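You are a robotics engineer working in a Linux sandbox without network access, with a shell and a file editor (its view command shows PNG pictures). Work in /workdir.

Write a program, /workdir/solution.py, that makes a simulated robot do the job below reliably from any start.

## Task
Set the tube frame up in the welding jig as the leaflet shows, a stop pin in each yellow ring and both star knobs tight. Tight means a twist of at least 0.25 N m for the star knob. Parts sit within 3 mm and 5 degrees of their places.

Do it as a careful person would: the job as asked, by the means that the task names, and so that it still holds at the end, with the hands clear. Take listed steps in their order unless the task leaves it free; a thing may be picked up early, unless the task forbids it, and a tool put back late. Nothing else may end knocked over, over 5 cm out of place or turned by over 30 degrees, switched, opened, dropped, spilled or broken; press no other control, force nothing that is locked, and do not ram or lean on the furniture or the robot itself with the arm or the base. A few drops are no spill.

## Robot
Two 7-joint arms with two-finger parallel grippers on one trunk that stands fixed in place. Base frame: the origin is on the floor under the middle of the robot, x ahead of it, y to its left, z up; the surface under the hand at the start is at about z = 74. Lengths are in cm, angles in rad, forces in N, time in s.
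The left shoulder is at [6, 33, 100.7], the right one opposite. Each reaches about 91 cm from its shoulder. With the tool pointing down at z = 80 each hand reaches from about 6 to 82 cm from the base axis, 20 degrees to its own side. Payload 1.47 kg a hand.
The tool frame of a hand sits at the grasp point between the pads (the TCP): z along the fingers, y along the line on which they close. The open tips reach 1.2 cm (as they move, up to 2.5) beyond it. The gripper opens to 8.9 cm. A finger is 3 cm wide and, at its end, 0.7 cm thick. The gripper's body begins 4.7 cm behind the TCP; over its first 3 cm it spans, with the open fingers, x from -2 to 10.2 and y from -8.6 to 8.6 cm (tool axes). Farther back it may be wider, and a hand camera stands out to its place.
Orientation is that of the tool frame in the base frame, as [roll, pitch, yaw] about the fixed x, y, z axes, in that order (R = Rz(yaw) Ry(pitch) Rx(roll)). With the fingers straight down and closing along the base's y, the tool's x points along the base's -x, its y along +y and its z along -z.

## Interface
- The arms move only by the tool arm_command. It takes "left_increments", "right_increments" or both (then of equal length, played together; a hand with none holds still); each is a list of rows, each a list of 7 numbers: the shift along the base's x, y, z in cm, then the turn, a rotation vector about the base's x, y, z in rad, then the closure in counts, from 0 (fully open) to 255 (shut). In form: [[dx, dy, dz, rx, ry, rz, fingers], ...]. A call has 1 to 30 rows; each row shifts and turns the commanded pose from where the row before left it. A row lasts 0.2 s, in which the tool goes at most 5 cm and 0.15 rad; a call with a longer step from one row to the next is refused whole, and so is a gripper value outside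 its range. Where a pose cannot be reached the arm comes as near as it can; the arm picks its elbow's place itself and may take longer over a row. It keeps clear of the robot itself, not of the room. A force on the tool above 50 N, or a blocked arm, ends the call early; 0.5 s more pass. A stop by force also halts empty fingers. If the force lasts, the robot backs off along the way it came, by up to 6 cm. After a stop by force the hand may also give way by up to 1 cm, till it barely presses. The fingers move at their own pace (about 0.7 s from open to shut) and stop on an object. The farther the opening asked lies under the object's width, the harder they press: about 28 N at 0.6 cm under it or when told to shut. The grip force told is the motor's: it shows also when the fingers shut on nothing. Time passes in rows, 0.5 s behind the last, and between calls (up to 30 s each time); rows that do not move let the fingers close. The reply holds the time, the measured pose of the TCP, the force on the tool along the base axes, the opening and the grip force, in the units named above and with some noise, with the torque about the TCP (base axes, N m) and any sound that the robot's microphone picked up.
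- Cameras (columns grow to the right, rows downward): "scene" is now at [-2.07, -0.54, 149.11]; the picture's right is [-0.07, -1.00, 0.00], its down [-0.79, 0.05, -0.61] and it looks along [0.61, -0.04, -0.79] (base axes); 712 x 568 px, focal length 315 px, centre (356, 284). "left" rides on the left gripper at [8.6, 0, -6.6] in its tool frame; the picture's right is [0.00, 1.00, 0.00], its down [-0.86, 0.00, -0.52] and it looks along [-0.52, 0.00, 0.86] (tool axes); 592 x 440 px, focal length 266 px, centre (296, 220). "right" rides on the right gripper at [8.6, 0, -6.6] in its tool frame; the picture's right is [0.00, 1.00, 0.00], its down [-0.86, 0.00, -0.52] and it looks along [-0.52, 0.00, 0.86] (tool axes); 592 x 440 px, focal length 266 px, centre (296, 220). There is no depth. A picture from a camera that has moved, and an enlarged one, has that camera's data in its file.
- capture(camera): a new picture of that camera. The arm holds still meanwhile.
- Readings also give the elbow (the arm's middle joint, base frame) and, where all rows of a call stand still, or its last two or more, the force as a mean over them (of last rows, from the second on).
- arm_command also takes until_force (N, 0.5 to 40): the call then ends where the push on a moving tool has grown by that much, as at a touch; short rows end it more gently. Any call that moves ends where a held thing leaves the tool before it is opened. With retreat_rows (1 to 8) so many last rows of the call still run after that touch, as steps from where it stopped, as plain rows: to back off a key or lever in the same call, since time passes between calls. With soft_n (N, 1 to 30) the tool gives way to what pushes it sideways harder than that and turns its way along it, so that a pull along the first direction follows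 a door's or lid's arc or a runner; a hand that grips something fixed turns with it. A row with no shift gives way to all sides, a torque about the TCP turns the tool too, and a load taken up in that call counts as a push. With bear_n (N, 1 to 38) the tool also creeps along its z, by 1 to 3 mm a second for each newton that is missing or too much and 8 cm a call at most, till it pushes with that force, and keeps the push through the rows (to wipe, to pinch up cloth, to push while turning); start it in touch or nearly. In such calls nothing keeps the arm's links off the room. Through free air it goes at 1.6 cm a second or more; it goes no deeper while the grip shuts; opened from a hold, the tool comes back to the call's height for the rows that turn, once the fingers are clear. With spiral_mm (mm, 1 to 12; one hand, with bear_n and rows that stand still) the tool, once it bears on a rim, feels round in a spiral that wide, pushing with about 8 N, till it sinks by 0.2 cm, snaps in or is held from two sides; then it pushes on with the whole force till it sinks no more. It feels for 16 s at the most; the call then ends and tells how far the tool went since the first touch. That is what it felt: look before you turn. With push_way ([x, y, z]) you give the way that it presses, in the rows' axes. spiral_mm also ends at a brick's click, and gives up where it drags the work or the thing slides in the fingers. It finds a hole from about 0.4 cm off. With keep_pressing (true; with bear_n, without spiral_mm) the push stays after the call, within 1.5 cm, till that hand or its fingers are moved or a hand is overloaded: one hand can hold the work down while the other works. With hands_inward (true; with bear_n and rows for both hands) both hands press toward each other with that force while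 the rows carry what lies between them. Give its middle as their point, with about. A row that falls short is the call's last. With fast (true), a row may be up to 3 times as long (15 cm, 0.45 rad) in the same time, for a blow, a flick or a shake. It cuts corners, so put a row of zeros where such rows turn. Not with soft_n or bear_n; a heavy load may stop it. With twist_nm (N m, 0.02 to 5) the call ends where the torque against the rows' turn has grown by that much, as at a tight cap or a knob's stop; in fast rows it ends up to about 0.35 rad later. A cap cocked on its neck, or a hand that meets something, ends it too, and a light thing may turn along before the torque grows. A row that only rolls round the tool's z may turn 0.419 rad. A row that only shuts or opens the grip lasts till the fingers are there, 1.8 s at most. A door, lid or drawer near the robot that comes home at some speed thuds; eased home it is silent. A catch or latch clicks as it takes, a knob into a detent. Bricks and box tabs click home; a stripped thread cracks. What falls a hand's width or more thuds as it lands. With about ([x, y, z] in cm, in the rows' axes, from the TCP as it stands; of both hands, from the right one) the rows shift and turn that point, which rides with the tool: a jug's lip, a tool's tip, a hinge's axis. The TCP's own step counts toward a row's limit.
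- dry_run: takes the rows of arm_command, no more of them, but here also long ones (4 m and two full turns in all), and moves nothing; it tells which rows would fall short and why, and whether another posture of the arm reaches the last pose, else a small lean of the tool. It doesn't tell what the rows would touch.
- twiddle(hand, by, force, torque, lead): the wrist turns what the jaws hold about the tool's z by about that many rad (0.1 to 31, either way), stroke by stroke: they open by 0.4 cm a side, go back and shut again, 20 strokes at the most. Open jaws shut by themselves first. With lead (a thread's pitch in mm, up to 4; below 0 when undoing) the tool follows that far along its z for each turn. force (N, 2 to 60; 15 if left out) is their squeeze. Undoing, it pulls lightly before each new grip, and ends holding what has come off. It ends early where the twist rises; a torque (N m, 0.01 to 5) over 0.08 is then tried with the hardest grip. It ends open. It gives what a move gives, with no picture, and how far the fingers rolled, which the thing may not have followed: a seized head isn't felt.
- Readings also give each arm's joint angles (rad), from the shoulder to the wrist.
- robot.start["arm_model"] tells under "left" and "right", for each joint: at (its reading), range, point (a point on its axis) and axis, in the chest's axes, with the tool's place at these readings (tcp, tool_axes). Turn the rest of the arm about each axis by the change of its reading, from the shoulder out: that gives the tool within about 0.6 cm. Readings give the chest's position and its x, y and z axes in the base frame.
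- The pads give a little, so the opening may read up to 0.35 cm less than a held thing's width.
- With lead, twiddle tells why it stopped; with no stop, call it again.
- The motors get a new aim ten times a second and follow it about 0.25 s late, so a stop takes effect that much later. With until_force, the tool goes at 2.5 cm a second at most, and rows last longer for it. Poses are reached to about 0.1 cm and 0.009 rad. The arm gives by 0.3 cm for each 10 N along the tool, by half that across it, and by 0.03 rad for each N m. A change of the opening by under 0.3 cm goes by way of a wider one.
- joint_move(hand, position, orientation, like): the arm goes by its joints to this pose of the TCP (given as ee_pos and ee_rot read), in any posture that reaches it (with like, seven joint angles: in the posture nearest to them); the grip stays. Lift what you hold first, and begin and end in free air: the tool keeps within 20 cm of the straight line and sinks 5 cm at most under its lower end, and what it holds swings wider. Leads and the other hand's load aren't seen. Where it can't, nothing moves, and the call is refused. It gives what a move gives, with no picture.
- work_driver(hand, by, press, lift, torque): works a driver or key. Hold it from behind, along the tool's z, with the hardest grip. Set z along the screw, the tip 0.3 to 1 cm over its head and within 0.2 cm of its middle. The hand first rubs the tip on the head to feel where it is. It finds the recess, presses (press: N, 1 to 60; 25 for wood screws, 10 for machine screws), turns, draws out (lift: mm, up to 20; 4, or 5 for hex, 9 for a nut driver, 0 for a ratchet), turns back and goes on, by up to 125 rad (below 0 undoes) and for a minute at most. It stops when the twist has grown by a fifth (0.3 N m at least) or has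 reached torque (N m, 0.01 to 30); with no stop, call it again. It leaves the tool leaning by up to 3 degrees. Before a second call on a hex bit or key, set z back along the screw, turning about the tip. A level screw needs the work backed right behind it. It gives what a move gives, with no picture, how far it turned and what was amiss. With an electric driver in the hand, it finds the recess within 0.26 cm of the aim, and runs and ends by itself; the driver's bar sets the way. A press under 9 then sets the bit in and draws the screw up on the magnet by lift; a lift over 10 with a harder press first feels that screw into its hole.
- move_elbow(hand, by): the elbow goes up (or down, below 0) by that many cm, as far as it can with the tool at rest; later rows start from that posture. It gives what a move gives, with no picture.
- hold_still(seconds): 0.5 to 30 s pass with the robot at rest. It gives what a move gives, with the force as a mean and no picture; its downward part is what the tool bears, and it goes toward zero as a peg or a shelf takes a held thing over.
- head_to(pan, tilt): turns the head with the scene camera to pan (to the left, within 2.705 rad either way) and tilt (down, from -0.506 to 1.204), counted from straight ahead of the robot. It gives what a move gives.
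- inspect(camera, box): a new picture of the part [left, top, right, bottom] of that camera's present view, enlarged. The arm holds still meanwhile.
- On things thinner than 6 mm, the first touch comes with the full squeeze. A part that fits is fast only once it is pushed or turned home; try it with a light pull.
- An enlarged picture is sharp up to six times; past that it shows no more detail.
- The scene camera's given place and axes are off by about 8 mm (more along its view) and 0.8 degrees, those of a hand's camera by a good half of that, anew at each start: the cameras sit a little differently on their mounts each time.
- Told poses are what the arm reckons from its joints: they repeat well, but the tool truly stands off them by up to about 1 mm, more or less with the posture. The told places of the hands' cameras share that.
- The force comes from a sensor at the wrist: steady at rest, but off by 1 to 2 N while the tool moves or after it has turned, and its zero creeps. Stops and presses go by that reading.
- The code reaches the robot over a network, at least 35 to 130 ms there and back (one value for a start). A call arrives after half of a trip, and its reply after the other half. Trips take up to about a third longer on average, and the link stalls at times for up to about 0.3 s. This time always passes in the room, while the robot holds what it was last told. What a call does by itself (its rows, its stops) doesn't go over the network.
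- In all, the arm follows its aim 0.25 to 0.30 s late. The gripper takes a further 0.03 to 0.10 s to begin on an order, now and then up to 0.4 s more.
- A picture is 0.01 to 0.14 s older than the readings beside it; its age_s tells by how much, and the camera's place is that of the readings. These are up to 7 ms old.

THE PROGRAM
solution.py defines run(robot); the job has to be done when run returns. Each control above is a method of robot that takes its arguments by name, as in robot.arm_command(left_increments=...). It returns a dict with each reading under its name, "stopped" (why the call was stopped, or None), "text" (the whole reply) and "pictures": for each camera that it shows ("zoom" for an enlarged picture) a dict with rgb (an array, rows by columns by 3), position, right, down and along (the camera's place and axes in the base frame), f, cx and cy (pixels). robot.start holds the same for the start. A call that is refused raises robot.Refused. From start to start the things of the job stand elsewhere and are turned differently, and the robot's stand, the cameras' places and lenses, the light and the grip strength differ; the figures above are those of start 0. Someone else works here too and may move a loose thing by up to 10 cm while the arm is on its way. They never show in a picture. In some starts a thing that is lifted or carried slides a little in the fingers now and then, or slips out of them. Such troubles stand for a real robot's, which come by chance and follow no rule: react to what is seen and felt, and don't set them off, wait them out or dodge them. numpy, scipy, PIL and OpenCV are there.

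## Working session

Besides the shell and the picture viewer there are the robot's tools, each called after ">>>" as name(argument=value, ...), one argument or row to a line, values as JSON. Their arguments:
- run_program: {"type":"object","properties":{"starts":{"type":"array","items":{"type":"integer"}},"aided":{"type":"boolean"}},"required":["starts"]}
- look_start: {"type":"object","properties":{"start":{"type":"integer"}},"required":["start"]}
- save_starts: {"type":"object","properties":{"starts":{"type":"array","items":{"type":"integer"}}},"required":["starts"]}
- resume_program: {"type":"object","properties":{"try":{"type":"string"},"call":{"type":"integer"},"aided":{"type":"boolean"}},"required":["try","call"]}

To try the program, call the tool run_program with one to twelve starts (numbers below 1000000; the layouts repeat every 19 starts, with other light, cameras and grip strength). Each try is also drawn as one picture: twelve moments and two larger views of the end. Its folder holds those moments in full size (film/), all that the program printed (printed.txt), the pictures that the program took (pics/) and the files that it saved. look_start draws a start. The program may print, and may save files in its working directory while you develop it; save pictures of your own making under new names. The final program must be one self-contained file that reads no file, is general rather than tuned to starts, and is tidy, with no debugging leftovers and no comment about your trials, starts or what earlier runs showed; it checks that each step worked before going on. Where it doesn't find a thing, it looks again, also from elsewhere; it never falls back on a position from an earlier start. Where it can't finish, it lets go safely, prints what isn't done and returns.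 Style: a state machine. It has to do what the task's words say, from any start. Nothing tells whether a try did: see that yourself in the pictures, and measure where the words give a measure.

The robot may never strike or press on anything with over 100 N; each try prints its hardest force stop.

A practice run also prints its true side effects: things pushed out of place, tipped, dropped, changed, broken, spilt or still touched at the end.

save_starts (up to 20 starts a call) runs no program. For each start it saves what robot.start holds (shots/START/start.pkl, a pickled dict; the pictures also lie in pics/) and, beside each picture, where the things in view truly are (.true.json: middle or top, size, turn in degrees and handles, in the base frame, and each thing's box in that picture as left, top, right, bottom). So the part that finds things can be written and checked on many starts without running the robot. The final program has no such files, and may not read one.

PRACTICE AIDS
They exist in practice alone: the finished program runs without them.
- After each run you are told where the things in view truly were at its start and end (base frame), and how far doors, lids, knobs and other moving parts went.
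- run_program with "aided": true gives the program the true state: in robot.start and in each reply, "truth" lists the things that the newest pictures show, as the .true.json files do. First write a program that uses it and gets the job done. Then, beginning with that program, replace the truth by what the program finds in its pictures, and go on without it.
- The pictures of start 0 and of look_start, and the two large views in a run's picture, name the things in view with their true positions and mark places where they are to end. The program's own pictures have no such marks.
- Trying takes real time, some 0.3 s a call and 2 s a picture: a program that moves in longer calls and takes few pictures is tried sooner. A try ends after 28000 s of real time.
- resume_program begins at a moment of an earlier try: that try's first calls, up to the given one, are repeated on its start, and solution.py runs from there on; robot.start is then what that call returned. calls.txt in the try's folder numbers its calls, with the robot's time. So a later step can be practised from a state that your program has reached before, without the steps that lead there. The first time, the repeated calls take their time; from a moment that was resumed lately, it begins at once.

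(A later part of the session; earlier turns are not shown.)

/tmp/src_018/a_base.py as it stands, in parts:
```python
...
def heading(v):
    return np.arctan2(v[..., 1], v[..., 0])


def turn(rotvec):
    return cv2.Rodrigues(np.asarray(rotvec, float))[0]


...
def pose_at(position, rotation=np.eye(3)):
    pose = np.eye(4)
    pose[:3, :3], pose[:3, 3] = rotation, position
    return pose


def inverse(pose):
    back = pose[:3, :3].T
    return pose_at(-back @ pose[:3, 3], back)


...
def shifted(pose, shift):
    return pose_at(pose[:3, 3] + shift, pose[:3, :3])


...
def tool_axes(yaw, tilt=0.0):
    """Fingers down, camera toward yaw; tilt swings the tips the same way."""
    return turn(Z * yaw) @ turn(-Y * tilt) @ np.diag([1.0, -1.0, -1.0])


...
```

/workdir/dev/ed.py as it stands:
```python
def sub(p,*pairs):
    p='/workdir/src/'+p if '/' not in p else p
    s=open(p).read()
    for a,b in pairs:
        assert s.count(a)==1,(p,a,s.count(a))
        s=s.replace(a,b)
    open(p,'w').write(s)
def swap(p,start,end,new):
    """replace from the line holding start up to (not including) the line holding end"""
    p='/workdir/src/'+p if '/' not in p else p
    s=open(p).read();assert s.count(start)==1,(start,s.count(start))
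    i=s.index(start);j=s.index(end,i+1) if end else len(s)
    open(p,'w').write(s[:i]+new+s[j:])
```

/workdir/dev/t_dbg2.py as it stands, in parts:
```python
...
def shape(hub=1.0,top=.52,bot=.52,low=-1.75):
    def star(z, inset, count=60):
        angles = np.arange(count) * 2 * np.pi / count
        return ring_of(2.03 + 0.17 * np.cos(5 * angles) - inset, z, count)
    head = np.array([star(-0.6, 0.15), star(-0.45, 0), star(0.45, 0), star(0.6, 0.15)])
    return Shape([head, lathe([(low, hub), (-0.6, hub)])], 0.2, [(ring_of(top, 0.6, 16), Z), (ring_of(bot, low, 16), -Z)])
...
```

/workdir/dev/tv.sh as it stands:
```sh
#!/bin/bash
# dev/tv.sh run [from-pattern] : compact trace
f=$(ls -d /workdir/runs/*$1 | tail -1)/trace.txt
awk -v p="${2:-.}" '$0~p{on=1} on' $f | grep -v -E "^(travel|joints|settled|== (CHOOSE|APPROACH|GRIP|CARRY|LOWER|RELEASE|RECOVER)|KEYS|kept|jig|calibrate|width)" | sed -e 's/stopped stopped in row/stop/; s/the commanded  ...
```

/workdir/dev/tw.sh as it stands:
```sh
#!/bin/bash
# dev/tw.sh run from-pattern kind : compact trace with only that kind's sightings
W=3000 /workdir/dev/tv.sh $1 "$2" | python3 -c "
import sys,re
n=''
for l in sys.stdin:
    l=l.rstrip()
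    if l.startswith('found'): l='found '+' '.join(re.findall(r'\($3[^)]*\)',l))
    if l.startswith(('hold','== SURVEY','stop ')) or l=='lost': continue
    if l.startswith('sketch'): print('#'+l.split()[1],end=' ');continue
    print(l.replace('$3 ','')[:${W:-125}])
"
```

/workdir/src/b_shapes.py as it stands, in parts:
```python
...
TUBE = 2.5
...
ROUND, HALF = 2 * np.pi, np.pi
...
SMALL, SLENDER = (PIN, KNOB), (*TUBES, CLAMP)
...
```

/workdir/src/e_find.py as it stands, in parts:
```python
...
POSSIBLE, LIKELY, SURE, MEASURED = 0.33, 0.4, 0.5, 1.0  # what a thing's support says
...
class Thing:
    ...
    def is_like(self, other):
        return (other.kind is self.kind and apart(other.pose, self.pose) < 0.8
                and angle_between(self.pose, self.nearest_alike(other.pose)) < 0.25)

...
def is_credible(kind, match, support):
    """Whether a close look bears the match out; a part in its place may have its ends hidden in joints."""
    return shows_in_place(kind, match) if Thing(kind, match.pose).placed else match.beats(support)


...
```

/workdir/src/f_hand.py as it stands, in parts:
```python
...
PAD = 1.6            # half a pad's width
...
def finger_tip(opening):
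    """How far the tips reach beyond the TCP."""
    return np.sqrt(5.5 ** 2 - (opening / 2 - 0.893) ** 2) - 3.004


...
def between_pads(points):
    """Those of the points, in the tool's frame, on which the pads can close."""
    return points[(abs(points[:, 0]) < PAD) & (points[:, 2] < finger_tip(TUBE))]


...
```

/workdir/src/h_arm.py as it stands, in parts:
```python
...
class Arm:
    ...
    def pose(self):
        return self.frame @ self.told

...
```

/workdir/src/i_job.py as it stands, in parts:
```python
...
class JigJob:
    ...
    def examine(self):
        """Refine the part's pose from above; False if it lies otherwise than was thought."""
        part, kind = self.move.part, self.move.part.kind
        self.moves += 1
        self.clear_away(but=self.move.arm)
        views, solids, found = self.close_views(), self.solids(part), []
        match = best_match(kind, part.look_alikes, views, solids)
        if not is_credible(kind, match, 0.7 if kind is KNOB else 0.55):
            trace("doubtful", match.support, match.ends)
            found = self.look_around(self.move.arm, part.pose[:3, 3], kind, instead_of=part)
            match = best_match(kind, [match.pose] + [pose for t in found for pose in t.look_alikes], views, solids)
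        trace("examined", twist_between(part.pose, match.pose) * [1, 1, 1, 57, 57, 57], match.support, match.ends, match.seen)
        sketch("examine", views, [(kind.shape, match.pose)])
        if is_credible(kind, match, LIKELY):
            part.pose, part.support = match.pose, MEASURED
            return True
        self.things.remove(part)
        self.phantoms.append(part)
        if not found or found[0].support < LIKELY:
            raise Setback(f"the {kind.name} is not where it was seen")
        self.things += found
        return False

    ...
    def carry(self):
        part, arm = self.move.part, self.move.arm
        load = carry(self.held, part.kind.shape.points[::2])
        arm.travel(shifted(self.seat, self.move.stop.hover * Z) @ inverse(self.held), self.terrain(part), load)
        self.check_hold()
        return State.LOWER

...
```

```bash
cd /workdir && cat src/b_shapes.py src/f_hand.py
```

```text
# --------------------------------------------------------------------------
# The things of the job.  Places are in the frame of the jig plate: origin in
# the middle of its top, x across it away from the robot, y along it.
# --------------------------------------------------------------------------

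TABLE = -3.25
TABLE_X, TABLE_Y = (-40.0, 41.5), (-62.5, 62.5)
BACK_WALL, SIDE_WALL = 43.5, -64.4
RING_RADIUS = 1.57
STUD_HEIGHT = 5.6
RACK_HEIGHT = 2.9
TUBE = 2.5
BAR = 1.2
RINGS = np.array([(10, -12.5, 0), (10, 12.5, 0), (5, -17.5, 0), (5, 17.5, 0), (0, -2.5, 0),
                  (0, 2.5, 0), (-5, -17.5, 0), (-5, 17.5, 0), (-10, -12.5, 0), (-10, 12.5, 0)])
STUDS = [(0, -7.5), (0, 7.5)]
HOLES = [(x, y) for x in range(-10, 11, 5) for y in np.arange(-17.5, 18, 5) if (x, y) not in STUDS]
RACK_HOLES = [(4.8 * i, y) for i in range(-2, 3) for y in (-2.4, 2.4)]
SEAT = -0.1  # the plate's face, under the raised rings


def tube_shape(length, mitre):
    """A square tube along x; a mitred one has its long side toward -y."""
    def loft(half, corner, steps):
        section = np.array([np.multiply(signs, half - corner) + corner * np.array([np.cos(angle), np.sin(angle)])
                            for quarter, signs in enumerate(((1, 1), (-1, 1), (-1, -1), (1, -1)))
                            for angle in (quarter + np.linspace(0, 1, steps)) * np.pi / 2])
        reach = length / 2 - mitre * (section[:, 0] + TUBE / 2)
        return np.array([np.c_[-reach, section], np.c_[reach, section]])
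    mouths = zip(loft(TUBE / 2 - 0.2, 0, 1), unit([(-1, mitre, 0), (1, mitre, 0)]))
    return Shape([loft(TUBE / 2, 0.33, 3)], 0.2, mouths, coarse=[loft(TUBE / 2, 0, 1)])


def knob_shape():
    """Five lobes, the first toward x, over a round hub; the origin is in the head."""
    def star(z, inset, count=60):
        angles = np.arange(count) * 2 * np.pi / count
        return ring_of(2.03 + 0.17 * np.cos(5 * angles) - inset, z, count)
    head = np.array([star(-0.6, 0.15), star(-0.45, 0), star(0.45, 0), star(0.6, 0.15)])
    hub = [(-1.75, 1.08), (-0.6, 1.08)]
    return Shape([head, lathe(hub)], 0.2, [(ring_of(0.44, 0.6, 16), Z), (ring_of(0.45, -1.75, 16), -Z)],
                 coarse=[np.array([star(-0.6, 0, 20), star(0.6, 0, 20)]), lathe(hub, 8)])


def pin_shape():
    head = [(0.0, 1.18), (1.15, 1.18), (1.95, 0.9)]
    shank = [(-2.15, 0.57), (-1.85, 0.76), (0.0, 0.76)]
    return Shape([lathe(head), lathe(shank)], 0.15, coarse=[lathe(head, 12), lathe([(-2.15, 0.78), (0, 0.78)], 8)])


def bar_shape():
    return Shape([block((-9.17, 9.17), (-1.22, 1.22), (-BAR / 2, BAR / 2))], 0.2,
                 [(ring_of(0.46, side * BAR / 2, 16), side * Z) for side in (1, -1)])


def leaflet_shape():
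    easel = np.r_[block((0, 19), (-21.2, 21.2), [0]), block((16.2, 19), (-21.2, 21.2), [25])]
    border = np.array([(0.57, -20.2, 0.88), (0.57, 20.2, 0.88), (15.6, 20.2, 24.1), (15.6, -20.2, 24.1)])
    return Shape([easel], 1.0, [(border, unit((-25, 0, 16.2)))])


@dataclass(frozen=True, eq=False)
class Kind:
    """How a thing looks and lies, and for a part also where it goes."""

    name: str
    shape: Shape
    colour: tuple        # lowest and highest tones, counted from the bench top's
    spine: np.ndarray    # that colour shows at these points, raised by rise
    rise: float
    rests: list          # how it lies on level ground: rotation, and the yaw after which that repeats
    lodgings: list = ()  # how else it may come to lie among other things
    symmetries: tuple = (np.eye(3),)
    places: tuple = ()


def spine_along(axis, reach, middle=(0, 0, 0)):
    return middle + np.linspace(-reach, reach, 9)[:, None] * axis


def tipped(axis, *degrees):
    return [(turn(axis * np.radians(angle)), ROUND) for angle in degrees]


def places_at(height, *spots):
    return tuple(pose_at((x, y, height), turn(Z * np.pi / 2 * quarters)) for x, y, quarters in spots)


def spins(axis, count):
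    return tuple(turn(axis * 2 * np.pi * k / count) for k in range(count))


def products(first, second):
    return tuple(a @ b for a in first for b in second)


FLAT, ON_SIDE, ON_END, OVER = np.eye(3), turn(X * np.pi / 2), turn(Y * np.pi / 2), turn(Y * np.pi)
ROUND, HALF = 2 * np.pi, np.pi
STEEL = ((-0.55, -0.32, 0.14), (1.0, -0.165, 0.34))

PIN = Kind("stop pin", pin_shape(), ((-0.42, -0.22, 0.04), (1.0, -0.02, 0.3)), np.array([(0, 0, 0.95)]), 1.0,
           [(FLAT, 0), (OVER, 0)] + tipped(Y, 90, 78), tipped(Y, 15, 30, 42, 55, 66, 105, 120, 140, 160),
           spins(Z, 24), places_at(SEAT, *RINGS))
LONG = Kind("long tube", tube_shape(32.35, 1), STEEL, spine_along(X, 13), TUBE / 2,
            tipped(X, 0, 90, -90), tipped(X, 0, 90, -90, 45, -45),
            spins(Y, 2), places_at(SEAT + TUBE / 2, (7.5, 0, 1), (-7.5, 0, -1)))
SHORT = Kind("short tube", tube_shape(17.35, 1), STEEL, spine_along(X, 6), TUBE / 2,
             LONG.rests, LONG.lodgings,
             spins(Y, 2), places_at(SEAT + TUBE / 2, (0, 15, 2), (0, -15, 0)))
CROSS = Kind("cross tube", tube_shape(12.35, 0), STEEL, spine_along(X, 5), TUBE / 2,
             [(FLAT, HALF)], [(FLAT, HALF), (turn(X * np.pi / 4), HALF)],
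             products(spins(X, 4), spins(Z, 2)), places_at(SEAT + TUBE / 2, (0, 0, 0)))
CLAMP = Kind("clamp bar", bar_shape(), ((-1.2, -1.0, 0.4), (0.6, -0.2, 1.2)), spine_along(X, 8, 0.8 * Y), BAR / 2,
             [(FLAT, HALF), (ON_SIDE.T, HALF)], [(FLAT, HALF), (ON_SIDE.T, HALF)] + tipped(X, -45),
             products(spins(X, 2), spins(Z, 2)), places_at(SEAT + TUBE + BAR / 2, *((*stud, 0) for stud in STUDS)))
KNOB = Kind("star knob", knob_shape(), ((-1.5, 0.45, -0.3), (0.6, 3.0, 0.6)), ring_of(1.2, 0, 5), 0.4,
            [(FLAT, ROUND / 5), (OVER, ROUND / 5)] + tipped(Y, 50, 90, -50, -90),
            [pose for angle in (18, 36, 54, 72, 90, 110, 135, 160) for pose in tipped(Y, angle, -angle)],
            spins(Z, 5), places_at(SEAT + TUBE + BAR + 1.75, *((*stud, 0) for stud in STUDS)))
ORDER = (PIN, LONG, SHORT, CROSS, CLAMP, KNOB)
TUBES = (LONG, SHORT, CROSS)
SMALL, SLENDER = (PIN, KNOB), (*TUBES, CLAMP)

RACK = Kind("pin rack", Shape([block((-11.9, 11.9), (-4.7, 4.7), (-RACK_HEIGHT, 0))], 0.5,
                              [(ring_of(0.82, 0, 10, hole), Z) for hole in RACK_HOLES]),
            ((-0.6, 0.09, -0.35), (0.2, 0.3, -0.08)), spine_along(X, 10), 0.0, [(FLAT, HALF)])
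LEAFLET = Kind("leaflet", leaflet_shape(), ((0.1, -0.16, 0.03), (1.2, -0.03, 0.3)),
               spine_along(Y, 19, (0.75, 0, 1.15)), 0.0, [(FLAT, HALF / 3)])
KINDS = (LEAFLET, RACK, *SLENDER, KNOB, PIN)

PLATE_FACE = Shape([], 0.3, [(ring_of(RING_RADIUS, 0, 24, ring), Z) for ring in RINGS]
                   + [(ring_of(0.82, SEAT, 12, hole), Z) for hole in HOLES if [*hole, 0] not in RINGS.tolist()])
JIG = ([block((-12.5, 12.5), (-20, 20), (TABLE, SEAT))]
       + [lathe([(SEAT, 0.42), (STUD_HEIGHT, 0.42)], 8, stud) for stud in STUDS]
       + [block((-14.9, 14.9), (y - 1.4, y + 1.4), (TABLE, TABLE + 0.4)) for y in (-15, 15)])
BENDER = [block((19.8, 38.8), (39.6, 58.5), (TABLE, TABLE + 1.3)), lathe([(TABLE, 4.6), (6.8, 4.6)], 12, (29.4, 49.1)),
          *(lathe([(TABLE, 1.4), (7.7, 1.4)], 8, post) for post in ((22.6, 47.1), (27.4, 55.9)))]
ANVIL = [block((20.7, 39.1), (-57.4, -43.2), (TABLE, 10.8))]
BOLTED_DOWN = [Hull.around(loft) for loft in JIG + BENDER + ANVIL]

# --------------------------------------------------------------------------
# The hand, and the ways in which it can hold each part
# --------------------------------------------------------------------------

FULL_OPENING = 8.89
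PAD = 1.6            # half a pad's width
WRIST_BACK = 24.7    # from the TCP back along the tool to the wrist's offset
WRIST_OFFSET = 7.6
UPPER_ARM, FOREARM = 29.8, 35.1
FOREARM_SKEW = 0.22  # of the axis about which it rolls
ARM_LENGTH = 64.2    # from the shoulder to the wrist, nearly stretched
MAX_SPIN = 2.8
MAX_LEAN = 1.1
CAMERA_ON_TOOL = pose_at((8.6, 0, -6.6), unit([(0, 1, 0), (-0.86, 0, -0.52), (-0.52, 0, 0.86)]).T)


def finger_tip(opening):
    """How far the tips reach beyond the TCP."""
    return np.sqrt(5.5 ** 2 - (opening / 2 - 0.893) ** 2) - 3.004


def along_edges(lofts, step):
    edges = [edge[:2] for loft in lofts for edge in Shape.edges(loft)]
    points = [np.linspace(a, b, int(np.linalg.norm(b - a) / step) + 2) for a, b in edges]
    return np.unique(np.concatenate(points).round(3), axis=0)


class HandModel:
    """The gripper at one opening, in the tool's frame."""

    def __init__(self, opening):
        half, tip = opening / 2, finger_tip(opening)
        pad = block((-PAD, PAD), (half, half + 0.7), (tip - 3.9, tip))
        backing = np.r_[block((-0.9, 0.9), (half, half + 1.35), (tip - 3.9, tip - 1.6)),
                        block((-0.9, 0.9), (half, half + 0.8), [tip - 1.0])]
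        links = np.r_[block((-1.9, 1.9), (1.0, 5.8 + 0.65 * half), (-9.0, tip - 6.8)),
                      block((-1.7, 1.7), (half, half + 2.3), [tip - 3.9])]
        palm = np.r_[block((-3.8, 3.8), (-5.3, 5.3), (-13, -8)), block((-2.3, 3.2), (-5.3, 5.3), [-4.7])]
        plug = block((-5.7, -3), (-2.5, 2.5), (-12, -8))
        camera = block((7.2, 11.3), (-1.7, 1.7), (-11, -6))
        wrist = lathe([(-27, 5.5), (-12, 4.8)], 10)
        pads, backings, links = ([loft, loft * (-1, -1, 1)] for loft in (pad, backing, links))
        fingers = along_edges(pads + backings, 0.75)
        self.fingers = fingers[fingers[:, 2] > tip - 3.3]
        self.body = np.r_[along_edges(links + [palm, plug, camera], 2.6), along_edges([wrist], 5.5)]
        self.jaws = [Hull.around(loft) for loft in pads + backings + links]
        self.bulk = [Hull.around(loft) for loft in (palm, plug, camera, wrist)]


@lru_cache(maxsize=None)
def hand_model(opening):
    return HandModel(opening)


@dataclass
class Grasps:
    """Tool poses in a part's frame, with what speaks against each."""

    poses: np.ndarray
    costs: np.ndarray
    width: float

    @classmethod
    def listed(cls, entries, width):
        """From (tool axes, point of the part, its place across the pad, its depth behind the tips, cost)."""
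        poses = [pose_at(point, axes) @ pose_at((-across, 0, depth - finger_tip(width)))
                 for axes, point, across, depth, _ in entries]
        return cls(np.array(poses), np.array([entry[-1] for entry in entries]), width)


def round_grasps(yaws, tilts, point):
    seats = [(0, 1.1), (0, 0.7), (0, 0.35)]
    seats += [(side * across, depth) for side in (1, -1)
              for across, depth in ((0.5, 0.9), (0.4, 0.35), (0.8, 0.5), (1.25, 0.7))]
    return [(tool_axes(yaw, tilt), point, across, depth,
             abs(across) + 2 * (1.1 - depth) ** 2 + 4 * abs(np.sin(2 * yaw)))
            for yaw in np.radians(yaws) for tilt in np.radians(tilts) for across, depth in seats]


def long_grasps(offsets, lows, rolls=()):
    """Across a tube or bar, with the pads' lowest corner so low under its middle; rolled ones from its sides."""
    holds = list(itertools.product([0], np.radians([-30, -15, 0, 15, 25, 35, 45, 55]), offsets, lows))
    holds += itertools.product(np.radians(rolls), np.radians([0, 15, 35, 50]), offsets[:5], (0.3, -0.3))
    return [(turn(X * roll) @ tool_axes(yaw, tilt), offset * X, 0,
             (low - PAD * abs(np.sin(tilt))) / np.cos(tilt), (offset / 4) ** 2 + 4 * (lows[0] - low))
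            for yaw in (0, np.pi) for roll, tilt, offset, low in holds]


def knob_grasps():
    """Between a lobe and a flat; upside down, the head lies so low that only the pads' corners get at it."""
    usual = round_grasps([90, -90, 78, -78, 102, -102],
                         [-45, -33, -15, 0, 15, 25, 35, 45, 55, 62, 90, -90, 123, 135, -135], 0 * Z)
    return usual + [(tool_axes(HALF / 2, tilt), (0, 0.2, 0.37), -PAD, 0, 3.0) for tilt in np.radians([-120, -125, -130])]


GRASPS = {
    PIN: Grasps.listed(round_grasps([0], [*range(-135, 136, 15), 22, 37, 52, -38, -52, 78, -78, 128], 0.6 * Z), 2.4),
    LONG: Grasps.listed(long_grasps([0, 2.5, -2.5, 5, -5, 7.5, -7.5, 9.7, -9.7], [0.9, 0.3, -0.25], [90, -90]), TUBE),
    SHORT: Grasps.listed(long_grasps([0, 1.5, -1.5, 3, -3, 4.5, -4.5], [0.9, 0.3, -0.25], [90, -90]), TUBE),
    CROSS: Grasps.listed(long_grasps([0, 1.7, 3.4, 4.3], [0.9, 0.3, -0.25]), TUBE),
    CLAMP: Grasps.listed(long_grasps([0, 2, 4, 7], [0.36], [90]), TUBE),
    KNOB: Grasps.listed(knob_grasps(), 4.3),
}


def between_pads(points):
    """Those of the points, in the tool's frame, on which the pads can close."""
    return points[(abs(points[:, 0]) < PAD) & (points[:, 2] < finger_tip(TUBE))]


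def pinches(part):
    """Any tool poses at which the pads meet the part at opposite spots, each with an opening and a cost."""
    points, radius = carry(part.pose, part.kind.shape.points), part.kind.shape.radius
    rolls = (0, 0.3, -0.3, 0.55, -0.55) if part.kind in SMALL else (0,)
    yaws, tilts = np.arange(36) * ROUND / 36, (0, 0.35, 0.7, 0.95)
    asides, depths = (0, 0.3, -0.3, 0.6, -0.6), (0.7, 0.1, -0.5, -1.1)
    for yaw, roll, tilt, aside, depth in itertools.product(yaws, rolls, tilts, asides, depths):
        axes = turn(Z * (heading(part.pose[:3, 0]) + yaw)) @ turn(X * roll) @ tool_axes(0, tilt)
        tool = pose_at(part.pose[:3, 3] + axes @ (aside * radius, 0, depth - finger_tip(TUBE)), axes)
        pinched = between_pads(carry(inverse(tool), points))
        if len(pinched) and 0.9 < np.ptp(pinched[:, 1]) < 5:
            sides = pinched[:, 1].min(), pinched[:, 1].max()
            pinched = pinched[pinched[:, 2] < finger_tip(TUBE) - 0.3]
            spots = (pinched[abs(pinched[:, 1] - side) < 0.08, ::2] for side in sides)
            skew = cdist(*spots).min(initial=np.inf) / np.ptp(sides)
            if skew < 0.45:
                opening = np.ceil(2 * np.ptp(sides) + 1.2) / 2
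                yield shifted(tool, np.mean(sides) * axes[:, 1]), opening, 10 * skew + 3 * abs(aside) - 2 * depth


def drawn_back(tool, distance):
    """The tool moved off what it grips, as straight up as its pads allow."""
    closing = tool[:3, 1]
    return shifted(tool, distance * unit(Z - closing[2] * closing))


def placed_by(poses, points):
    return np.swapaxes(poses[:, :3, :3] @ points.T, 1, 2) + poses[:, None, :3, 3]


def wall_gaps(points):
    """How far each set of points keeps from the back wall and from the side wall."""
    return np.stack([BACK_WALL - points[..., 0].max(-1), points[..., 1].min(-1) - SIDE_WALL], -1)


def posture(tools, shoulder):
    """For tool poses: the lean as a level vector, and the spin, counted from the way out from the shoulder."""
    side, ahead = tools[..., :3, 0], tools[..., :3, 2]
    level_side = side + ahead * side[..., 2:] / np.maximum(1 - ahead[..., 2:], 1e-6)
    lean = unit(ahead * (1, 1, 0)) * np.arccos(np.clip(-ahead[..., 2:], -1, 1))
    return lean, wrap(heading(level_side) - heading(tools[..., :3, 3] - shoulder))


def wrist_of(tools, shoulder):
    ahead = tools[..., :3, 2]
    back = tools[..., :3, 3] - WRIST_BACK * ahead
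    return back - WRIST_OFFSET * unit(np.cross(ahead, np.cross(Z, back - shoulder)))


def wrist_bend(ahead, wrist):
    """How far the tool points under the forearm's line with the elbow up; the wrist may flip where that is none."""
    stretch = np.linalg.norm(wrist, axis=-1, keepdims=True)
    fold = np.arccos(np.clip((stretch ** 2 + FOREARM ** 2 - UPPER_ARM ** 2) / (2 * stretch * FOREARM), -1, 1))
    dip = fold + FOREARM_SKEW - np.arcsin(wrist[..., 2:] / stretch)
    return -(ahead * (unit(wrist * (1, 1, 0)) * np.sin(dip) + Z * np.cos(dip))).sum(-1)


def strain(tools, shoulder):
    """How awkward each tool pose is for the arm; infinite where it is out of reach."""
    lean, spin = posture(tools, shoulder)
    lean, wrist = np.linalg.norm(lean, axis=-1), wrist_of(tools, shoulder) - shoulder
    stretch, out = np.linalg.norm(wrist, axis=-1), np.linalg.norm(wrist[..., :2], axis=-1)
    bend, off_wall = wrist_bend(tools[..., :3, 2], wrist), wrist[..., 1] + shoulder[1] - SIDE_WALL
    excesses = (stretch - 60) / 3, (30 - out) / 8, (20 - wrist[..., 0]) / 3, (16 - off_wall) / 2, (0.3 - bend) / 0.22
    cost = 2 * lean ** 2 + 0.1 * spin ** 2 + 8 * abs(tools[..., 2, 1]) + (np.maximum(excesses, 0) ** 2).sum(0)
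    possible = stretch < ARM_LENGTH, out > 15, off_wall > 13, abs(spin) < MAX_SPIN, lean < MAX_LEAN, bend > -0.25
    return np.where(np.all(possible, axis=0), cost, np.inf)


def crowding(tools, opening, terrain, shoulder):
    """How near each tool pose brings the hand to other things; infinite where it touches."""
    hand = hand_model(opening)
    cost = np.zeros(len(tools))
    fingers = placed_by(tools, hand.fingers)
    for margin, price in ((0.125, np.inf), (0.25, 2.0), (0.5, 1.0), (1.0, 0.4)):
        cost += np.where((fingers[..., 2] < terrain.height(fingers, margin) + 0.2).any(1), price, 0)
    free = np.isfinite(cost)
    forearm = wrist_of(tools[free], shoulder)[:, None] + ring_of(3.5, -5.5, 6)
    body = np.concatenate([placed_by(tools[free], hand.body), forearm], 1)
    for margin, price in ((0.5, np.inf), (1.0, 1.0), (2.0, 0.3)):
        close = (body[..., 2] < terrain.height(body, margin) + margin).any(1) | (wall_gaps(body) < 1 + margin).any(1)
        cost[free] += np.where(close, price, 0)
    return cost
```

```bash
cd /workdir && grep -n -A8 "^grip 4.40" runs/025_start52/trace.txt | cut -c1-220; grep -n -A8 "^grip 5.71" runs/025_start52/trace.txt | cut -c1-220; grep "^found" runs/025_start52/trace.txt | grep -o "(pin rack[^)]*)" | uniq | head -30; python3 dev/sk.py 025_start52 2 640 66 75; cat dev/sk.py
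```

```text
710:grip 4.40 (3.50) [-8.15 -1.85 2.25] [0.04 -0.34 -0.94] None
711-travel left [-9.74 36.76 4.32] top 10.04 ends 0.00 0.00
712-joints [-0.41 0.24 0.22 2.24 0.44 0.74 -1.98] [17.40 36.69 128.01]
713-settled [0.03 0.00 0.07 0.08 -0.18 0.11]
714-stopped stopped in row 12 (left hand): the force on the tool changed by as much as was asked; the commanded pose now lies on the row's line, as far along as the tool got [-0.20 0.80 0.90] [0.11 0.11 1.26 -0.00 0.00 0
715-!! grip: the fingers met something on the way down to the clamp bar
716-== RECOVER 1123.60
717-== SURVEY 1126.10
718-travel left [-1.50 27.47 23.74] top 23.74 ends 0.00 0.00
736:grip 5.71 (3.50) [8.19 -2.41 2.46] [-0.08 -0.33 -0.94] None
737-travel left [6.57 36.16 4.88] top 9.95 ends 0.00 0.00
738-joints [-0.40 0.81 0.35 1.35 0.08 1.15 -1.96] [29.40 40.81 117.41]
739-settled [-0.02 0.02 -0.04 0.19 0.05 -0.11]
740-stopped stopped in row 12 (left hand): the force on the tool changed by as much as was asked; the commanded pose now lies on the row's line, as far along as the tool got [-0.10 0.20 0.40] [0.02 0.01 0.63 -0.01 0.00 0
741-!! grip: the fingers met something on the way down to the clamp bar
742-== RECOVER 1159.90
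743-== SURVEY 1162.40
744-travel left [-1.50 27.47 23.74] top 23.74 ends 0.00 0.00
(pin rack [-1.47 29.01 -0.35] 1.00 0.70)
(pin rack [-1.47 29.02 -0.35] 1.00 0.69)
(pin rack [-1.47 29.01 -0.35] 1.00 0.69)
(pin rack [-1.47 29.02 -0.35] 1.00 0.70)
(pin rack [-1.47 29.01 -0.35] 1.00 0.71)
(pin rack [-1.55 28.59 -0.35] 1.00 0.68)
(pin rack [-1.56 28.59 -0.35] 1.00 0.68)
(pin rack [-1.55 28.59 -0.35] 1.00 0.69)
(pin rack [-1.56 28.59 -0.35] 1.00 0.68)
(pin rack [-1.56 28.60 -0.35] 1.00 0.69)
(pin rack [-1.57 28.59 -0.35] 1.00 0.69)
(pin rack [-1.55 28.59 -0.35] 1.00 0.69)
(pin rack [-1.55 28.60 -0.35] 1.00 0.68)
(pin rack [-1.55 28.57 -0.35] 1.00 0.70)
(pin rack [-1.54 28.58 -0.35] 1.00 0.71)
"""python3 dev/sk.py 012_start3 cols width n1 n2 ..."""
from lib import *
ims=[]
for n in sys.argv[4:]:
    d=load_sketch(sys.argv[1],int(n))
    ims+=[label(draw(v,d['items']),n+' '+d['name']) for v in d['views']]
mont(ims,'pics/m.png',int(sys.argv[2]),int(sys.argv[3]))
```

View /workdir/pics/m.png

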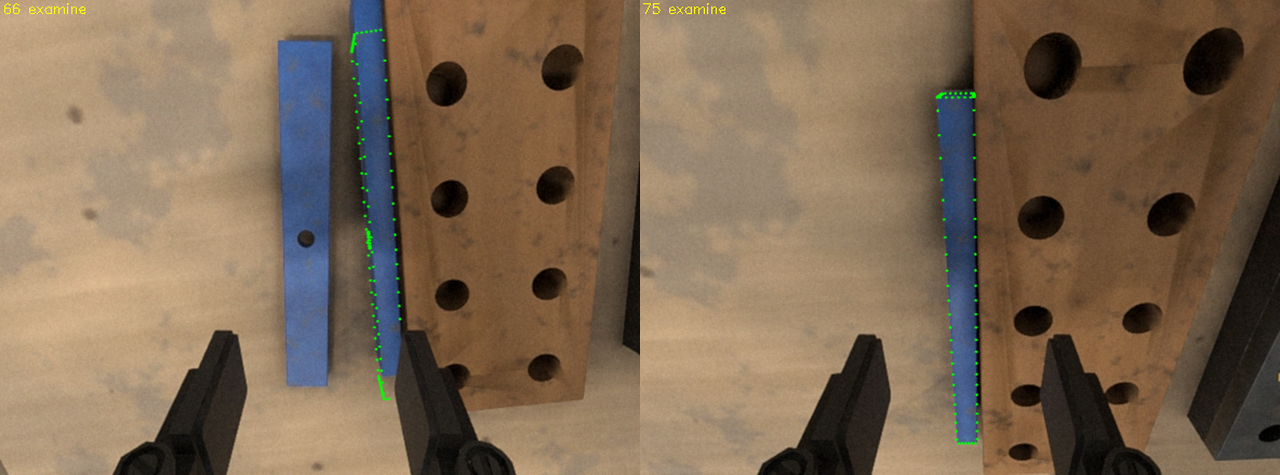

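```bash
cd /workdir && for s in 48 50 55; do echo "--- $s"; grep -n -B14 "which is not the star knob" runs/025_start$s/trace.txt | grep -E "move|pluck|doubtful|examined|sketch|grip |width|!!" | cut -c1-170; done; echo --- 51; grep -n -B12 "cannot see how" runs/025_start51/trace.txt | cut -c1-170
```

```text
--- 48
881-pluck star knob left 4.95 [-4.14 3.89 2.08] [0.69 -0.69 0.24]
886-examined [-0.20 -0.06 0.21 -6.40 0.91 -3.54] 0.77 0.52 2.00
887-sketch 86 examine
889-grip 4.89 (4.00) [-2.80 -0.56 0.88] [0.00 0.00 -1.00] None
893-width 1.68 [1.30 0.10 4.30] [0.18 0.01 0.27 -0.14 -0.50 0.21]
894:!! grip: the fingers shut to 1.7 cm, which is not the star knob
904-pluck star knob left 7.27 [-3.75 4.04 1.76] [0.90 0.05 0.43]
909-examined [-0.48 -0.06 0.55 -0.17 -0.81 -1.13] 0.78 0.52 2.00
910-sketch 88 examine
912-grip 6.73 (3.00) [3.57 -0.37 1.40] [0.25 -0.23 -0.94] None
916-width 1.36 [-0.60 -0.60 3.00] [0.14 -0.06 0.33 0.02 -0.10 0.15]
917:!! grip: the fingers shut to 1.4 cm, which is not the star knob
--- 50
788-doubtful 0.66 0.44
791-sketch 77 around
793-examined [-0.04 -0.02 0.01 0.43 2.07 -3.46] 0.66 0.44 2.00
794-sketch 78 examine
796-grip 3.95 (4.50) [-2.91 -0.61 1.36] [0.00 0.00 -1.00] None
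800-width 1.54 [-1.00 2.30 2.00] [-0.05 0.17 0.10 0.06 0.02 -0.03]
801:!! grip: the fingers shut to 1.5 cm, which is not the star knob
--- 55
751-pluck star knob left 6.18 [-3.18 -3.59 1.91] [0.01 -0.71 0.71]
756-examined [-0.09 0.01 0.08 0.13 0.41 1.92] 0.76 0.51 1.93
757-sketch 76 examine
759-grip 5.74 (4.00) [-3.43 -0.30 1.66] [-0.13 -0.63 -0.76] None
763-width 0.00 [0.40 1.80 4.50] [0.16 0.06 0.22 -0.15 0.10 -0.19]
764:!! grip: the fingers shut to 0.0 cm, which is not the star knob
798-pluck star knob right 2.87 [-3.92 -4.75 1.92] [-0.42 -0.58 0.70]
803-examined [0.02 -0.04 0.13 0.32 1.08 0.92] 0.72 0.48 2.00
804-sketch 80 examine
806-grip 2.90 (5.00) [-1.34 0.28 1.95] [-0.06 0.29 -0.96] None
810-width 1.03 [-1.10 0.10 18.60] [0.42 0.25 1.40 0.05 -0.63 -0.02]
811:!! grip: the fingers shut to 1.0 cm, which is not the star knob
--- 51
590-joints [-0.08 0.13 -0.21 2.38 0.04 0.63 0.54] [14.79 -34.80 129.11]
591-settled [0.04 -0.02 0.01 0.26 -0.04 0.08]
592-width 2.52 [0.20 0.20 0.20] [-0.00 -0.01 -0.01 -0.26 0.04 0.02]
593-== CARRY 981.10
594-travel right [3.41 0.01 5.82] top 9.92 ends 0.00 1.23
595-joints [0.43 0.85 0.12 1.19 -0.11 1.11 0.57] [28.89 -21.81 115.99]
596-== LOWER 986.10
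597-jig [-0.01 0.01 0.10] [-0.04 0.03 -0.03] 0.79 0.21
598-hold [0.08 -0.00 -0.04 -0.00 0.04 0.18] 0.24 0.09 1.54
599-hold [0.26 0.00 -0.09 -0.00 0.33 0.17] 0.23 0.09 1.52
600-hold [-0.38 0.00 0.17 -0.00 3.57 0.13] 0.24 0.15 1.71
601-sketch 59 hold
602:!! lower: cannot see how the cross tube sits in the fingers
```

```bash
cd /workdir && python3 dev/sk.py 025_start51 3 520 58 59; sed -n 580,589p runs/025_start51/trace.txt | cut -c1-170;  dev/tw.sh 025_start51 "cannot see how" "cross tube" | head -14
```

```text
move cross tube right 1.78 True [-16.56 -42.34 -2.00] [0.00 0.00 1.00] to [0.00 0.00 1.15] [0.00 0.00 1.00]
travel left [-1.56 27.49 23.79] top 23.79 ends 0.00 0.00
joints [0.14 0.23 -0.04 1.63 0.01 1.29 0.10] [17.80 31.50 128.00]
travel right [-14.33 -44.91 5.58] top 23.86 ends 0.00 0.00
joints [-0.08 0.10 -0.21 2.37 0.04 0.68 0.53] [13.81 -34.81 129.41]
examined [0.02 0.03 0.00 0.00 0.00 0.01] 0.74 0.65 1.00
sketch 58 examine
== GRIP 967.60
grip 1.48 (4.10 4.10) [3.40 0.00 1.58] [0.00 0.00 -1.00] [0.00 0.00 -1.00]
travel right [-14.31 -44.87 4.08] top 5.55 ends 0.00 0.00
!! lower: cannot see how the sits in the fingers
#60 found ([-17.86 4.17 -2.00] 1.00 0.65)
move right 1.75 True [-17.86 4.17 -2.00] [0 0 1.00] to [0 0 1.15] [0 0 1.00]
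examined [-0.04 0 0 0 0 0.55] 0.74 0.79 1.00
#61 grip 1.45 (4.10 4.10) [-3.40 0 1.58] [0 0 -1.00] [0 0 -1.00]
#62 lowered 0 stay -0.15 [-0.10 0 1.90] [0 0.05 0.02 -0.08 -0.04 -0.03]
rests [0 0.06 0 0 0 0.19] 0.77 0.75 1.37
#63 #64 found 
move clamp bar left 0.93 True [-8.64 52.39 -2.65] [0 0 1.00] to [0 -7.50 3.00] [0 0 1.00]
examined [-0.07 0.01 0 0 0 -0.01] 0.87 0.82 1.00
#65 grip 0.63 (4.10 4.10) [-2.66 0 2.45] [0.24 -0.08 -0.97] [0.26 0 -0.97]
!! carry: the left arm was stopped: stopped in row 9 (left hand): the held thing left the tool; the commanded pose is now the
#66 found 
move clamp bar left 0.94 True [-8.07 49.86 -2.65] [0 0 1.00] to [0 -7.50 3.00] [0 0 1.00]
```

View /workdir/pics/m.png

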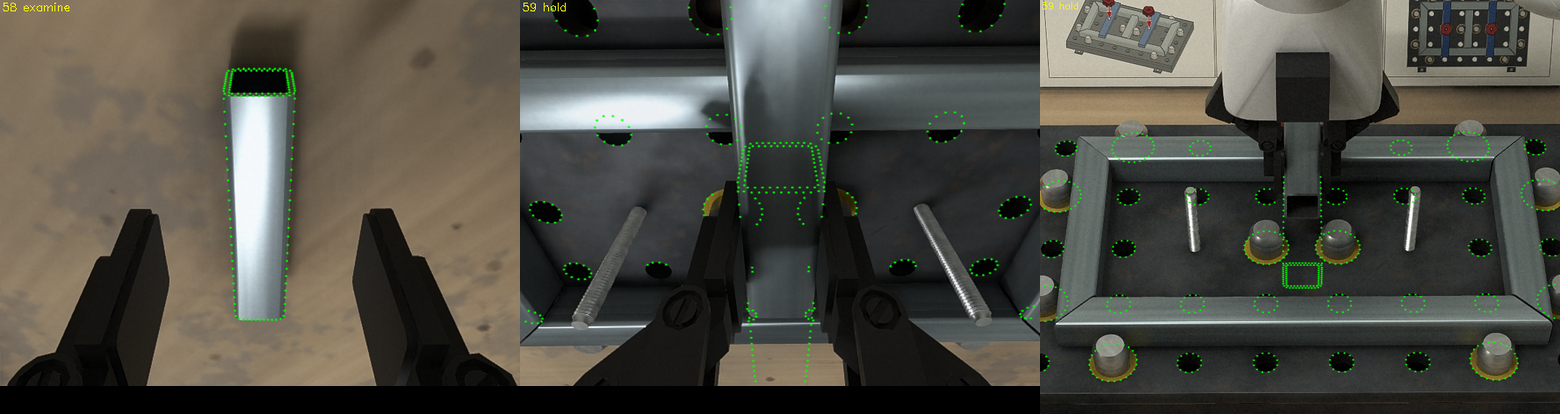

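```bash
cd /workdir && cat dev/ed.py dev/mk_resume.py && cat dev/build.py && cat dev/t_clear.py && grep -n "" runs/025_start52/calls.txt | awk '{print}' | sed -n '1,3p'; grep -n "^== SURVEY" runs/025_start52/trace.txt | head -20
```

```text
def sub(p,*pairs):
    p='/workdir/src/'+p if '/' not in p else p
    s=open(p).read()
    for a,b in pairs:
        assert s.count(a)==1,(p,a,s.count(a))
        s=s.replace(a,b)
    open(p,'w').write(s)
def swap(p,start,end,new):
    """replace from the line holding start up to (not including) the line holding end"""
    p='/workdir/src/'+p if '/' not in p else p
    s=open(p).read();assert s.count(start)==1,(start,s.count(start))
    i=s.index(start);j=s.index(end,i+1) if end else len(s)
    open(p,'w').write(s[:i]+new+s[j:])
"""python3 dev/mk_resume.py run n : writes dev/x_resume.py, which takes over that run's calibration and the placed things of sketch n"""
from lib import *
r,n=sys.argv[1],int(sys.argv[2])
D=sorted(glob.glob(f'/workdir/runs/*{r}'))[-1]
L=open(D+'/trace.txt').read().split('\n');views={'left':[],'right':[]};arm=None
for l in L:
    w=l.split()
    if w and w[0] in('move','pluck'): arm=w[3]
    if w and w[0]=='sketch' and w[2]=='examine' and len(views[arm])<8:
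        d=load_sketch(r,int(w[1]))
        if len(d['views'])==1: views[arm].append(d['views'][0])
cal={}
for a,vs in views.items():
    fr=lambda x:pose_at(x[6:9],turn(Z*x[9]))
    def res(x):
        o=[View(v.picture,x[:6],fr(x)) for v in vs]
        return np.concatenate([np.r_[p.eye-v.eye,30*(p.axes-v.axes).ravel()] for p,v in zip(o,vs)])
    s=least_squares(res,np.r_[np.zeros(6),-61,0,-77,0]);print(a,len(vs),s.x,abs(s.fun).max(),np.linalg.svd(s.jac)[1].min())
    cal[a]=(s.x[:6].tolist(),fr(s.x).tolist())
d=load_sketch(r,n);v=load_sketch(r,1)['views'][0];t=View(v.picture)
head=(pose_at(v.eye,v.axes.T)@inverse(pose_at(t.eye,t.axes.T))).tolist()
things=[(t.kind.name,t.pose.tolist()) for t in d['others']+[d['part']] if t and t.placed]
open('/workdir/dev/x_resume.py','w').write(f'''
def _calibrate(self):
    cal={cal!r}
    for arm in self.arms:
        arm.mount=np.array(cal[arm.name][0]);arm.frame=arm.usual_frame=np.array(cal[arm.name][1])
        arm.parked=arm.told[2,3]>118
    self.head.frame=np.array({head!r})
    self.things=[Thing({{k.name:k for k in ORDER}}[n],np.array(p)) for n,p in {things!r}]
    self.calibrated=True
    return State.SURVEY
JigJob.calibrate=_calibrate
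_LIMIT[0]=500
''')
"""python3 dev/build.py [final] [extra.py ...]"""
import sys,glob,re
src=''.join(open(f).read().rstrip('\n')+'\n'+('\n' if i else '\n') for i,f in enumerate(sorted(glob.glob('/workdir/src/*.py'))))
src=re.sub(r'\n{4,}','\n\n\n',src).rstrip('\n')+'\n'
if 'final' in sys.argv:
    src=''.join(l for l in src.splitlines(True) if not re.match(r'\s*(trace|sketch)\(',l))
else:
    src+=open('/workdir/dev/tail.py').read()+''.join(open(f).read() for f in sys.argv[1:])
compile(src,'solution.py','exec');open('/workdir/solution.py','w').write(src);print(src.count('\n'),'lines')

import dis,builtins,os,ast
os.chdir('/tmp');G={'__name__':'__main__'};code=compile(src,'solution.py','exec');exec(code,G)
def walk(c):
    for i in dis.get_instructions(c):
        if i.opname=='LOAD_GLOBAL' and i.argval not in G and not hasattr(builtins,i.argval): print('UNDEFINED',i.argval,c.co_name,i.positions.lineno)
    for k in c.co_consts:
        if hasattr(k,'co_code'): walk(k)
walk(code)
tree=ast.parse(src)
defined={n.name for n in ast.walk(tree) if isinstance(n,(ast.FunctionDef,ast.ClassDef))}|{n.attr for n in ast.walk(tree) if isinstance(n,ast.Attribute) and isinstance(n.ctx,ast.Store)}|{n.id for c in ast.walk(tree) if isinstance(c,ast.ClassDef) for b in c.body if not isinstance(b,ast.FunctionDef) for n in ast.walk(b) if isinstance(n,ast.Name)}
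import numpy,cv2,itertools,time,pickle,traceback,io
from scipy.spatial.transform import Rotation
known=set().union(*map(dir,(numpy,numpy.ndarray,numpy.linalg,numpy.random,numpy.random.Generator,cv2,itertools,Rotation,list,dict,set,str,time,pickle,traceback,io.StringIO)))|{'equations','vertices','fun','x','start','Refused','inspect'}
for n in ast.walk(tree):
    if isinstance(n,ast.Attribute) and n.attr not in defined|known: print('ATTR?',n.attr,n.lineno)
"""redo surveys and plan clearing: run:n"""
from lib import *
cv2.setNumThreads(1)
class A:
    def __init__(s,n,eye): s.name=n;s.shoulder=np.array([-55.5,eye[1]+(33 if n=='L' else -33),23.45]);s.parked=False
    def strain(s,t): return strain(t,s.shoulder)
for a in sys.argv[1:]:
    r,n=a.split(':');d=load_sketch(r,int(n));v=d['views'][0]
    placed=[t for t in load_sketch(r,int(n)-1)['others'] if t.placed]
    kept=[p for p in placed if still_shows(p,v,solids_of(t for t in placed if t is not p))]
    S=Search(v,kept);S.find({k:max(len(k.places),1)-sum(t.kind is k for t in kept) for k in KINDS})
    th=S.things;arms=[A(n,v.eye) for n in 'LR'];print(a)
    for step in range(6):
        t0=time.time()
        strays=[t for t in th if t.strayed]
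        if not strays: break
        for t in strays: t.support=MEASURED
        kind=next(k for k in ORDER if sum(t.kind is k and t.placed for t in th)<len(k.places))
        places=[p for p in kind.places if not any(t.kind is kind and t.sits_at(p) for t in th)]
        P=Planner(th,arms)
        m=P.next_move([t for t in strays if t.kind is kind and not P.covering(t)],places)
        if m.cost==np.inf: m=P.clearing(strays)
        if m.cost==np.inf: print('  stuck');break
        print('  ','move' if m.stop else 'pluck',m.part.kind.name,m.part.pose[:3,3],m.part.pose[:3,2],'%.1f'%m.cost,m.arm.name,'close',m.pick[:3,1],'z',m.pick[:3,2],m.openings[0],'%.0fs'%(time.time()-t0))
        th.remove(m.part)
1:1 3.1 s joint_move
2:2 6.4 s joint_move
3:3 7.5 s head_to
9:== SURVEY 85.80
85:== SURVEY 213.90
250:== SURVEY 475.70
450:== SURVEY 773.60
598:== SURVEY 958.80
623:== SURVEY 1006.60
643:== SURVEY 1032.80
691:== SURVEY 1087.80
717:== SURVEY 1126.10
743:== SURVEY 1162.40
769:== SURVEY 1199.80
795:== SURVEY 1238.70
821:== SURVEY 1274.80
847:== SURVEY 1313.00
873:== SURVEY 1354.00
947:== SURVEY 1456.80
```

```bash
cd /workdir && cat dev/t_sv.py && cat dev/lib.py | head -30 && python3 - <<'E'
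import sys
sys.path.insert(0,'dev')
from ed import *
swap('f_hand.py','def between_pads(points):','def drawn_back','''def between_pads(points, margin=0.0):
    """Those of the points, in the tool's frame, on which the pads can close."""
    return points[(abs(points[:, 0]) < PAD + margin) & (points[:, 2] < finger_tip(TUBE) + margin)]


def pinches(part):
    """Any tool poses at which the pads meet the part at opposite spots, each with an opening and a cost."""
    points, radius = carry(part.pose, part.kind.shape.points), part.kind.shape.radius
    rolls = (0, 0.3, -0.3, 0.55, -0.55) if part.kind in SMALL else (0,)
    yaws, tilts = np.arange(36) * ROUND / 36, (0, 0.35, 0.7, 0.95)
    asides, depths = (0, 0.3, -0.3, 0.6, -0.6), (0.7, 0.1, -0.5, -1.1)
    for yaw, roll, tilt, aside, depth in itertools.product(yaws, rolls, tilts, asides, depths):
        axes = turn(Z * (heading(part.pose[:3, 0]) + yaw)) @ turn(X * roll) @ tool_axes(0, tilt)
        tool = pose_at(part.pose[:3, 3] + axes @ (aside * radius, 0, depth - finger_tip(TUBE)), axes)
        near = between_pads(carry(inverse(tool), points), 0.3)
        pinched = between_pads(near)
        if len(pinched) and 0.9 < np.ptp(pinched[:, 1]) < 5:
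            sides = pinched[:, 1].min(), pinched[:, 1].max()
            pinched = pinched[pinched[:, 2] < finger_tip(TUBE) - 0.3]
            spots = (pinched[abs(pinched[:, 1] - side) < 0.08, ::2] for side in sides)
            skew = cdist(*spots).min(initial=np.inf) / np.ptp(sides)
            opening = np.ceil(2 * np.ptp(sides) + 1.2) / 2
            if skew < 0.45 and abs(near[:, 1] - np.mean(sides)).max() < opening / 2:
                yield shifted(tool, np.mean(sides) * axes[:, 1]), opening, 10 * skew + 3 * abs(aside) - 2 * depth


''')
sub('i_job.py',('''        if is_credible(kind, match, LIKELY):
            part.pose, part.support = match.pose, MEASURED
            return True
''','''        if is_credible(kind, match, LIKELY):
            as_thought = part.support == MEASURED or part.is_like(Thing(kind, match.pose))
            part.pose, part.support = match.pose, MEASURED
            return as_thought
'''))
E
python3 dev/t_sv.py 025_start52:64 025_start52:73 | cut -c1-250
sed -i 's/\[(FLAT, HALF), (ON_SIDE.T, HALF)\], \[(FLAT, HALF), (ON_SIDE.T, HALF)\]/[(FLAT, HALF), (ON_SIDE, HALF)], [(FLAT, HALF), (ON_SIDE.T, HALF)]/' src/b_shapes.py
python3 dev/t_sv.py 025_start52:64 025_start52:73 | cut -c1-250
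```

```text
"""redo surveys: run:n[:m] (placed things taken from sketch m, default n-1)"""
from lib import *
cv2.setNumThreads(1)
ims=[]
for a in sys.argv[1:]:
    r,n,*m=a.split(':');d=load_sketch(r,int(n));v=d['views'][0];t0=time.time()
    placed=[t for t in load_sketch(r,int(m[0]) if m else int(n)-1)['others'] if t.placed] if int(n)>1 else []
    kept=[p for p in placed if still_shows(p,v,solids_of(t for t in placed if t is not p))]
    F=Search(v,kept).find({k:max(len(k.places),1)-sum(t.kind is k for t in kept) for k in (LEAFLET,RACK,LONG,SHORT,CROSS,CLAMP,KNOB,PIN)})
    print(a,'%.0fs'%(time.time()-t0),len(F)+len(kept),'lost',[(t.kind.name,t.pose[:3,3],t in kept) for t in placed if t not in kept or not t.placed])
    for f in F:
        if f.support<.5 or not lies_square(f.kind,f.pose) or (f.kind in ORDER and f.pose[2,3]>0):
            print('   ',f.kind.name,f.pose[:3,3],f.pose[:3,0],f.pose[:3,2],'%.2f'%f.support)
            ims.append(label(draw(v,[(f.kind.shape,f.pose)],(f.pose[:3,3],f.kind.shape.radius+2),360),a+' %.2f'%f.support))
mont(ims,'pics/m.png',4,360)
import glob,sys,pickle,time
sys.path.insert(0,'/workdir/dev')
for _f in sorted(glob.glob('/workdir/src/*.py')):
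    exec(compile(open(_f).read(),_f,'exec'))
from mont import mont
from meas import ortho
np.set_printoptions(precision=2,suppress=True,linewidth=170)
def draw(view,items,crop=None,size=400,gain=1.0):
    """items: (shape,pose[,colour]); crop: (point, radius cm)"""
    if crop is None: k=1;o=np.zeros(2);im=view.rgb.copy()
    else:
        c=view.project(np.array(crop[0],float));r=crop[1]*view.scale(np.array(crop[0],float));k=size/2/r;o=c-r
        im=cv2.warpAffine(view.rgb,np.array([[k,0,-k*o[0]],[0,k,-k*o[1]]]),(size,size),flags=cv2.INTER_CUBIC)
    if gain!=1: im=(255*(im/255.)**(1/gain)).astype(np.uint8)
    for it in items:
        p,t,w=it[0].outline(it[1],view.eye);sh=view.shows(p)
        for q in (view.project(p[sh])-o)*k: cv2.circle(im,(int(q[0]*16),int(q[1]*16)),10,it[2] if len(it)>2 else (0,255,0),-1,cv2.LINE_AA,4)
    return im
def label(im,t):
    for i,l in enumerate(t.split('\n')): cv2.putText(im,l,(2,12+13*i),0,.42,(255,255,0),1)
    return im
def survey(s):
    cal=pickle.load(open('data/cal.pkl','rb'))[s]
    L=pickle.load(open(f'data/survey{s}.pkl','rb'));truth=L.pop()
    py=round((cal['scene'][1][1,3]+.47)/5)*5-.47
    for t in truth: t['p']=np.array(t['centre'])-[61.5,py,77.25]
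    return {c:[View(l[2],cal[c][0],inverse(cal[c][1])) for l in L if l[0]==c] for c in('scene','left','right')},cal,truth
def pano(s):
    V,cal,T=survey(s)
    v0=V['scene'][0]
025_start52:64 9s 21 lost []
025_start52:73 8s 21 lost []
    clamp bar [0.07 7.58 3.  ] [1. 0. 0.] [0. 0. 1.] 0.79
025_start52:64 9s 21 lost []
025_start52:73 6s 21 lost []
    clamp bar [0.07 7.58 3.  ] [1. 0. 0.] [0. 0. 1.] 0.79
```

```bash
cd /workdir && sed -i 's/if f.support<.5 or not/if f.kind.name==os.environ.get("K") or f.support<.5 or not/; s/^cv2.setNumThreads(1)/cv2.setNumThreads(1);import os/' dev/t_sv.py && K="clamp bar" python3 dev/t_sv.py 025_start52:64 025_start52:73 | cut -c1-250
```

```text
025_start52:64 7s 21 lost []
    clamp bar [-2.6  38.09 -2.65] [ 0.98 -0.17  0.  ] [0. 0. 1.] 0.70
    clamp bar [-3.77 37.41 -1.24] [ 0.99 -0.16 -0.02] [ 0.02 -0.01  1.  ] 0.61
025_start52:73 4s 21 lost []
    clamp bar [0.07 7.58 3.  ] [1. 0. 0.] [0. 0. 1.] 0.79
    clamp bar [-1.6  34.1  -2.03] [ 1.   -0.05  0.  ] [-0.05 -1.    0.  ] 0.63
```

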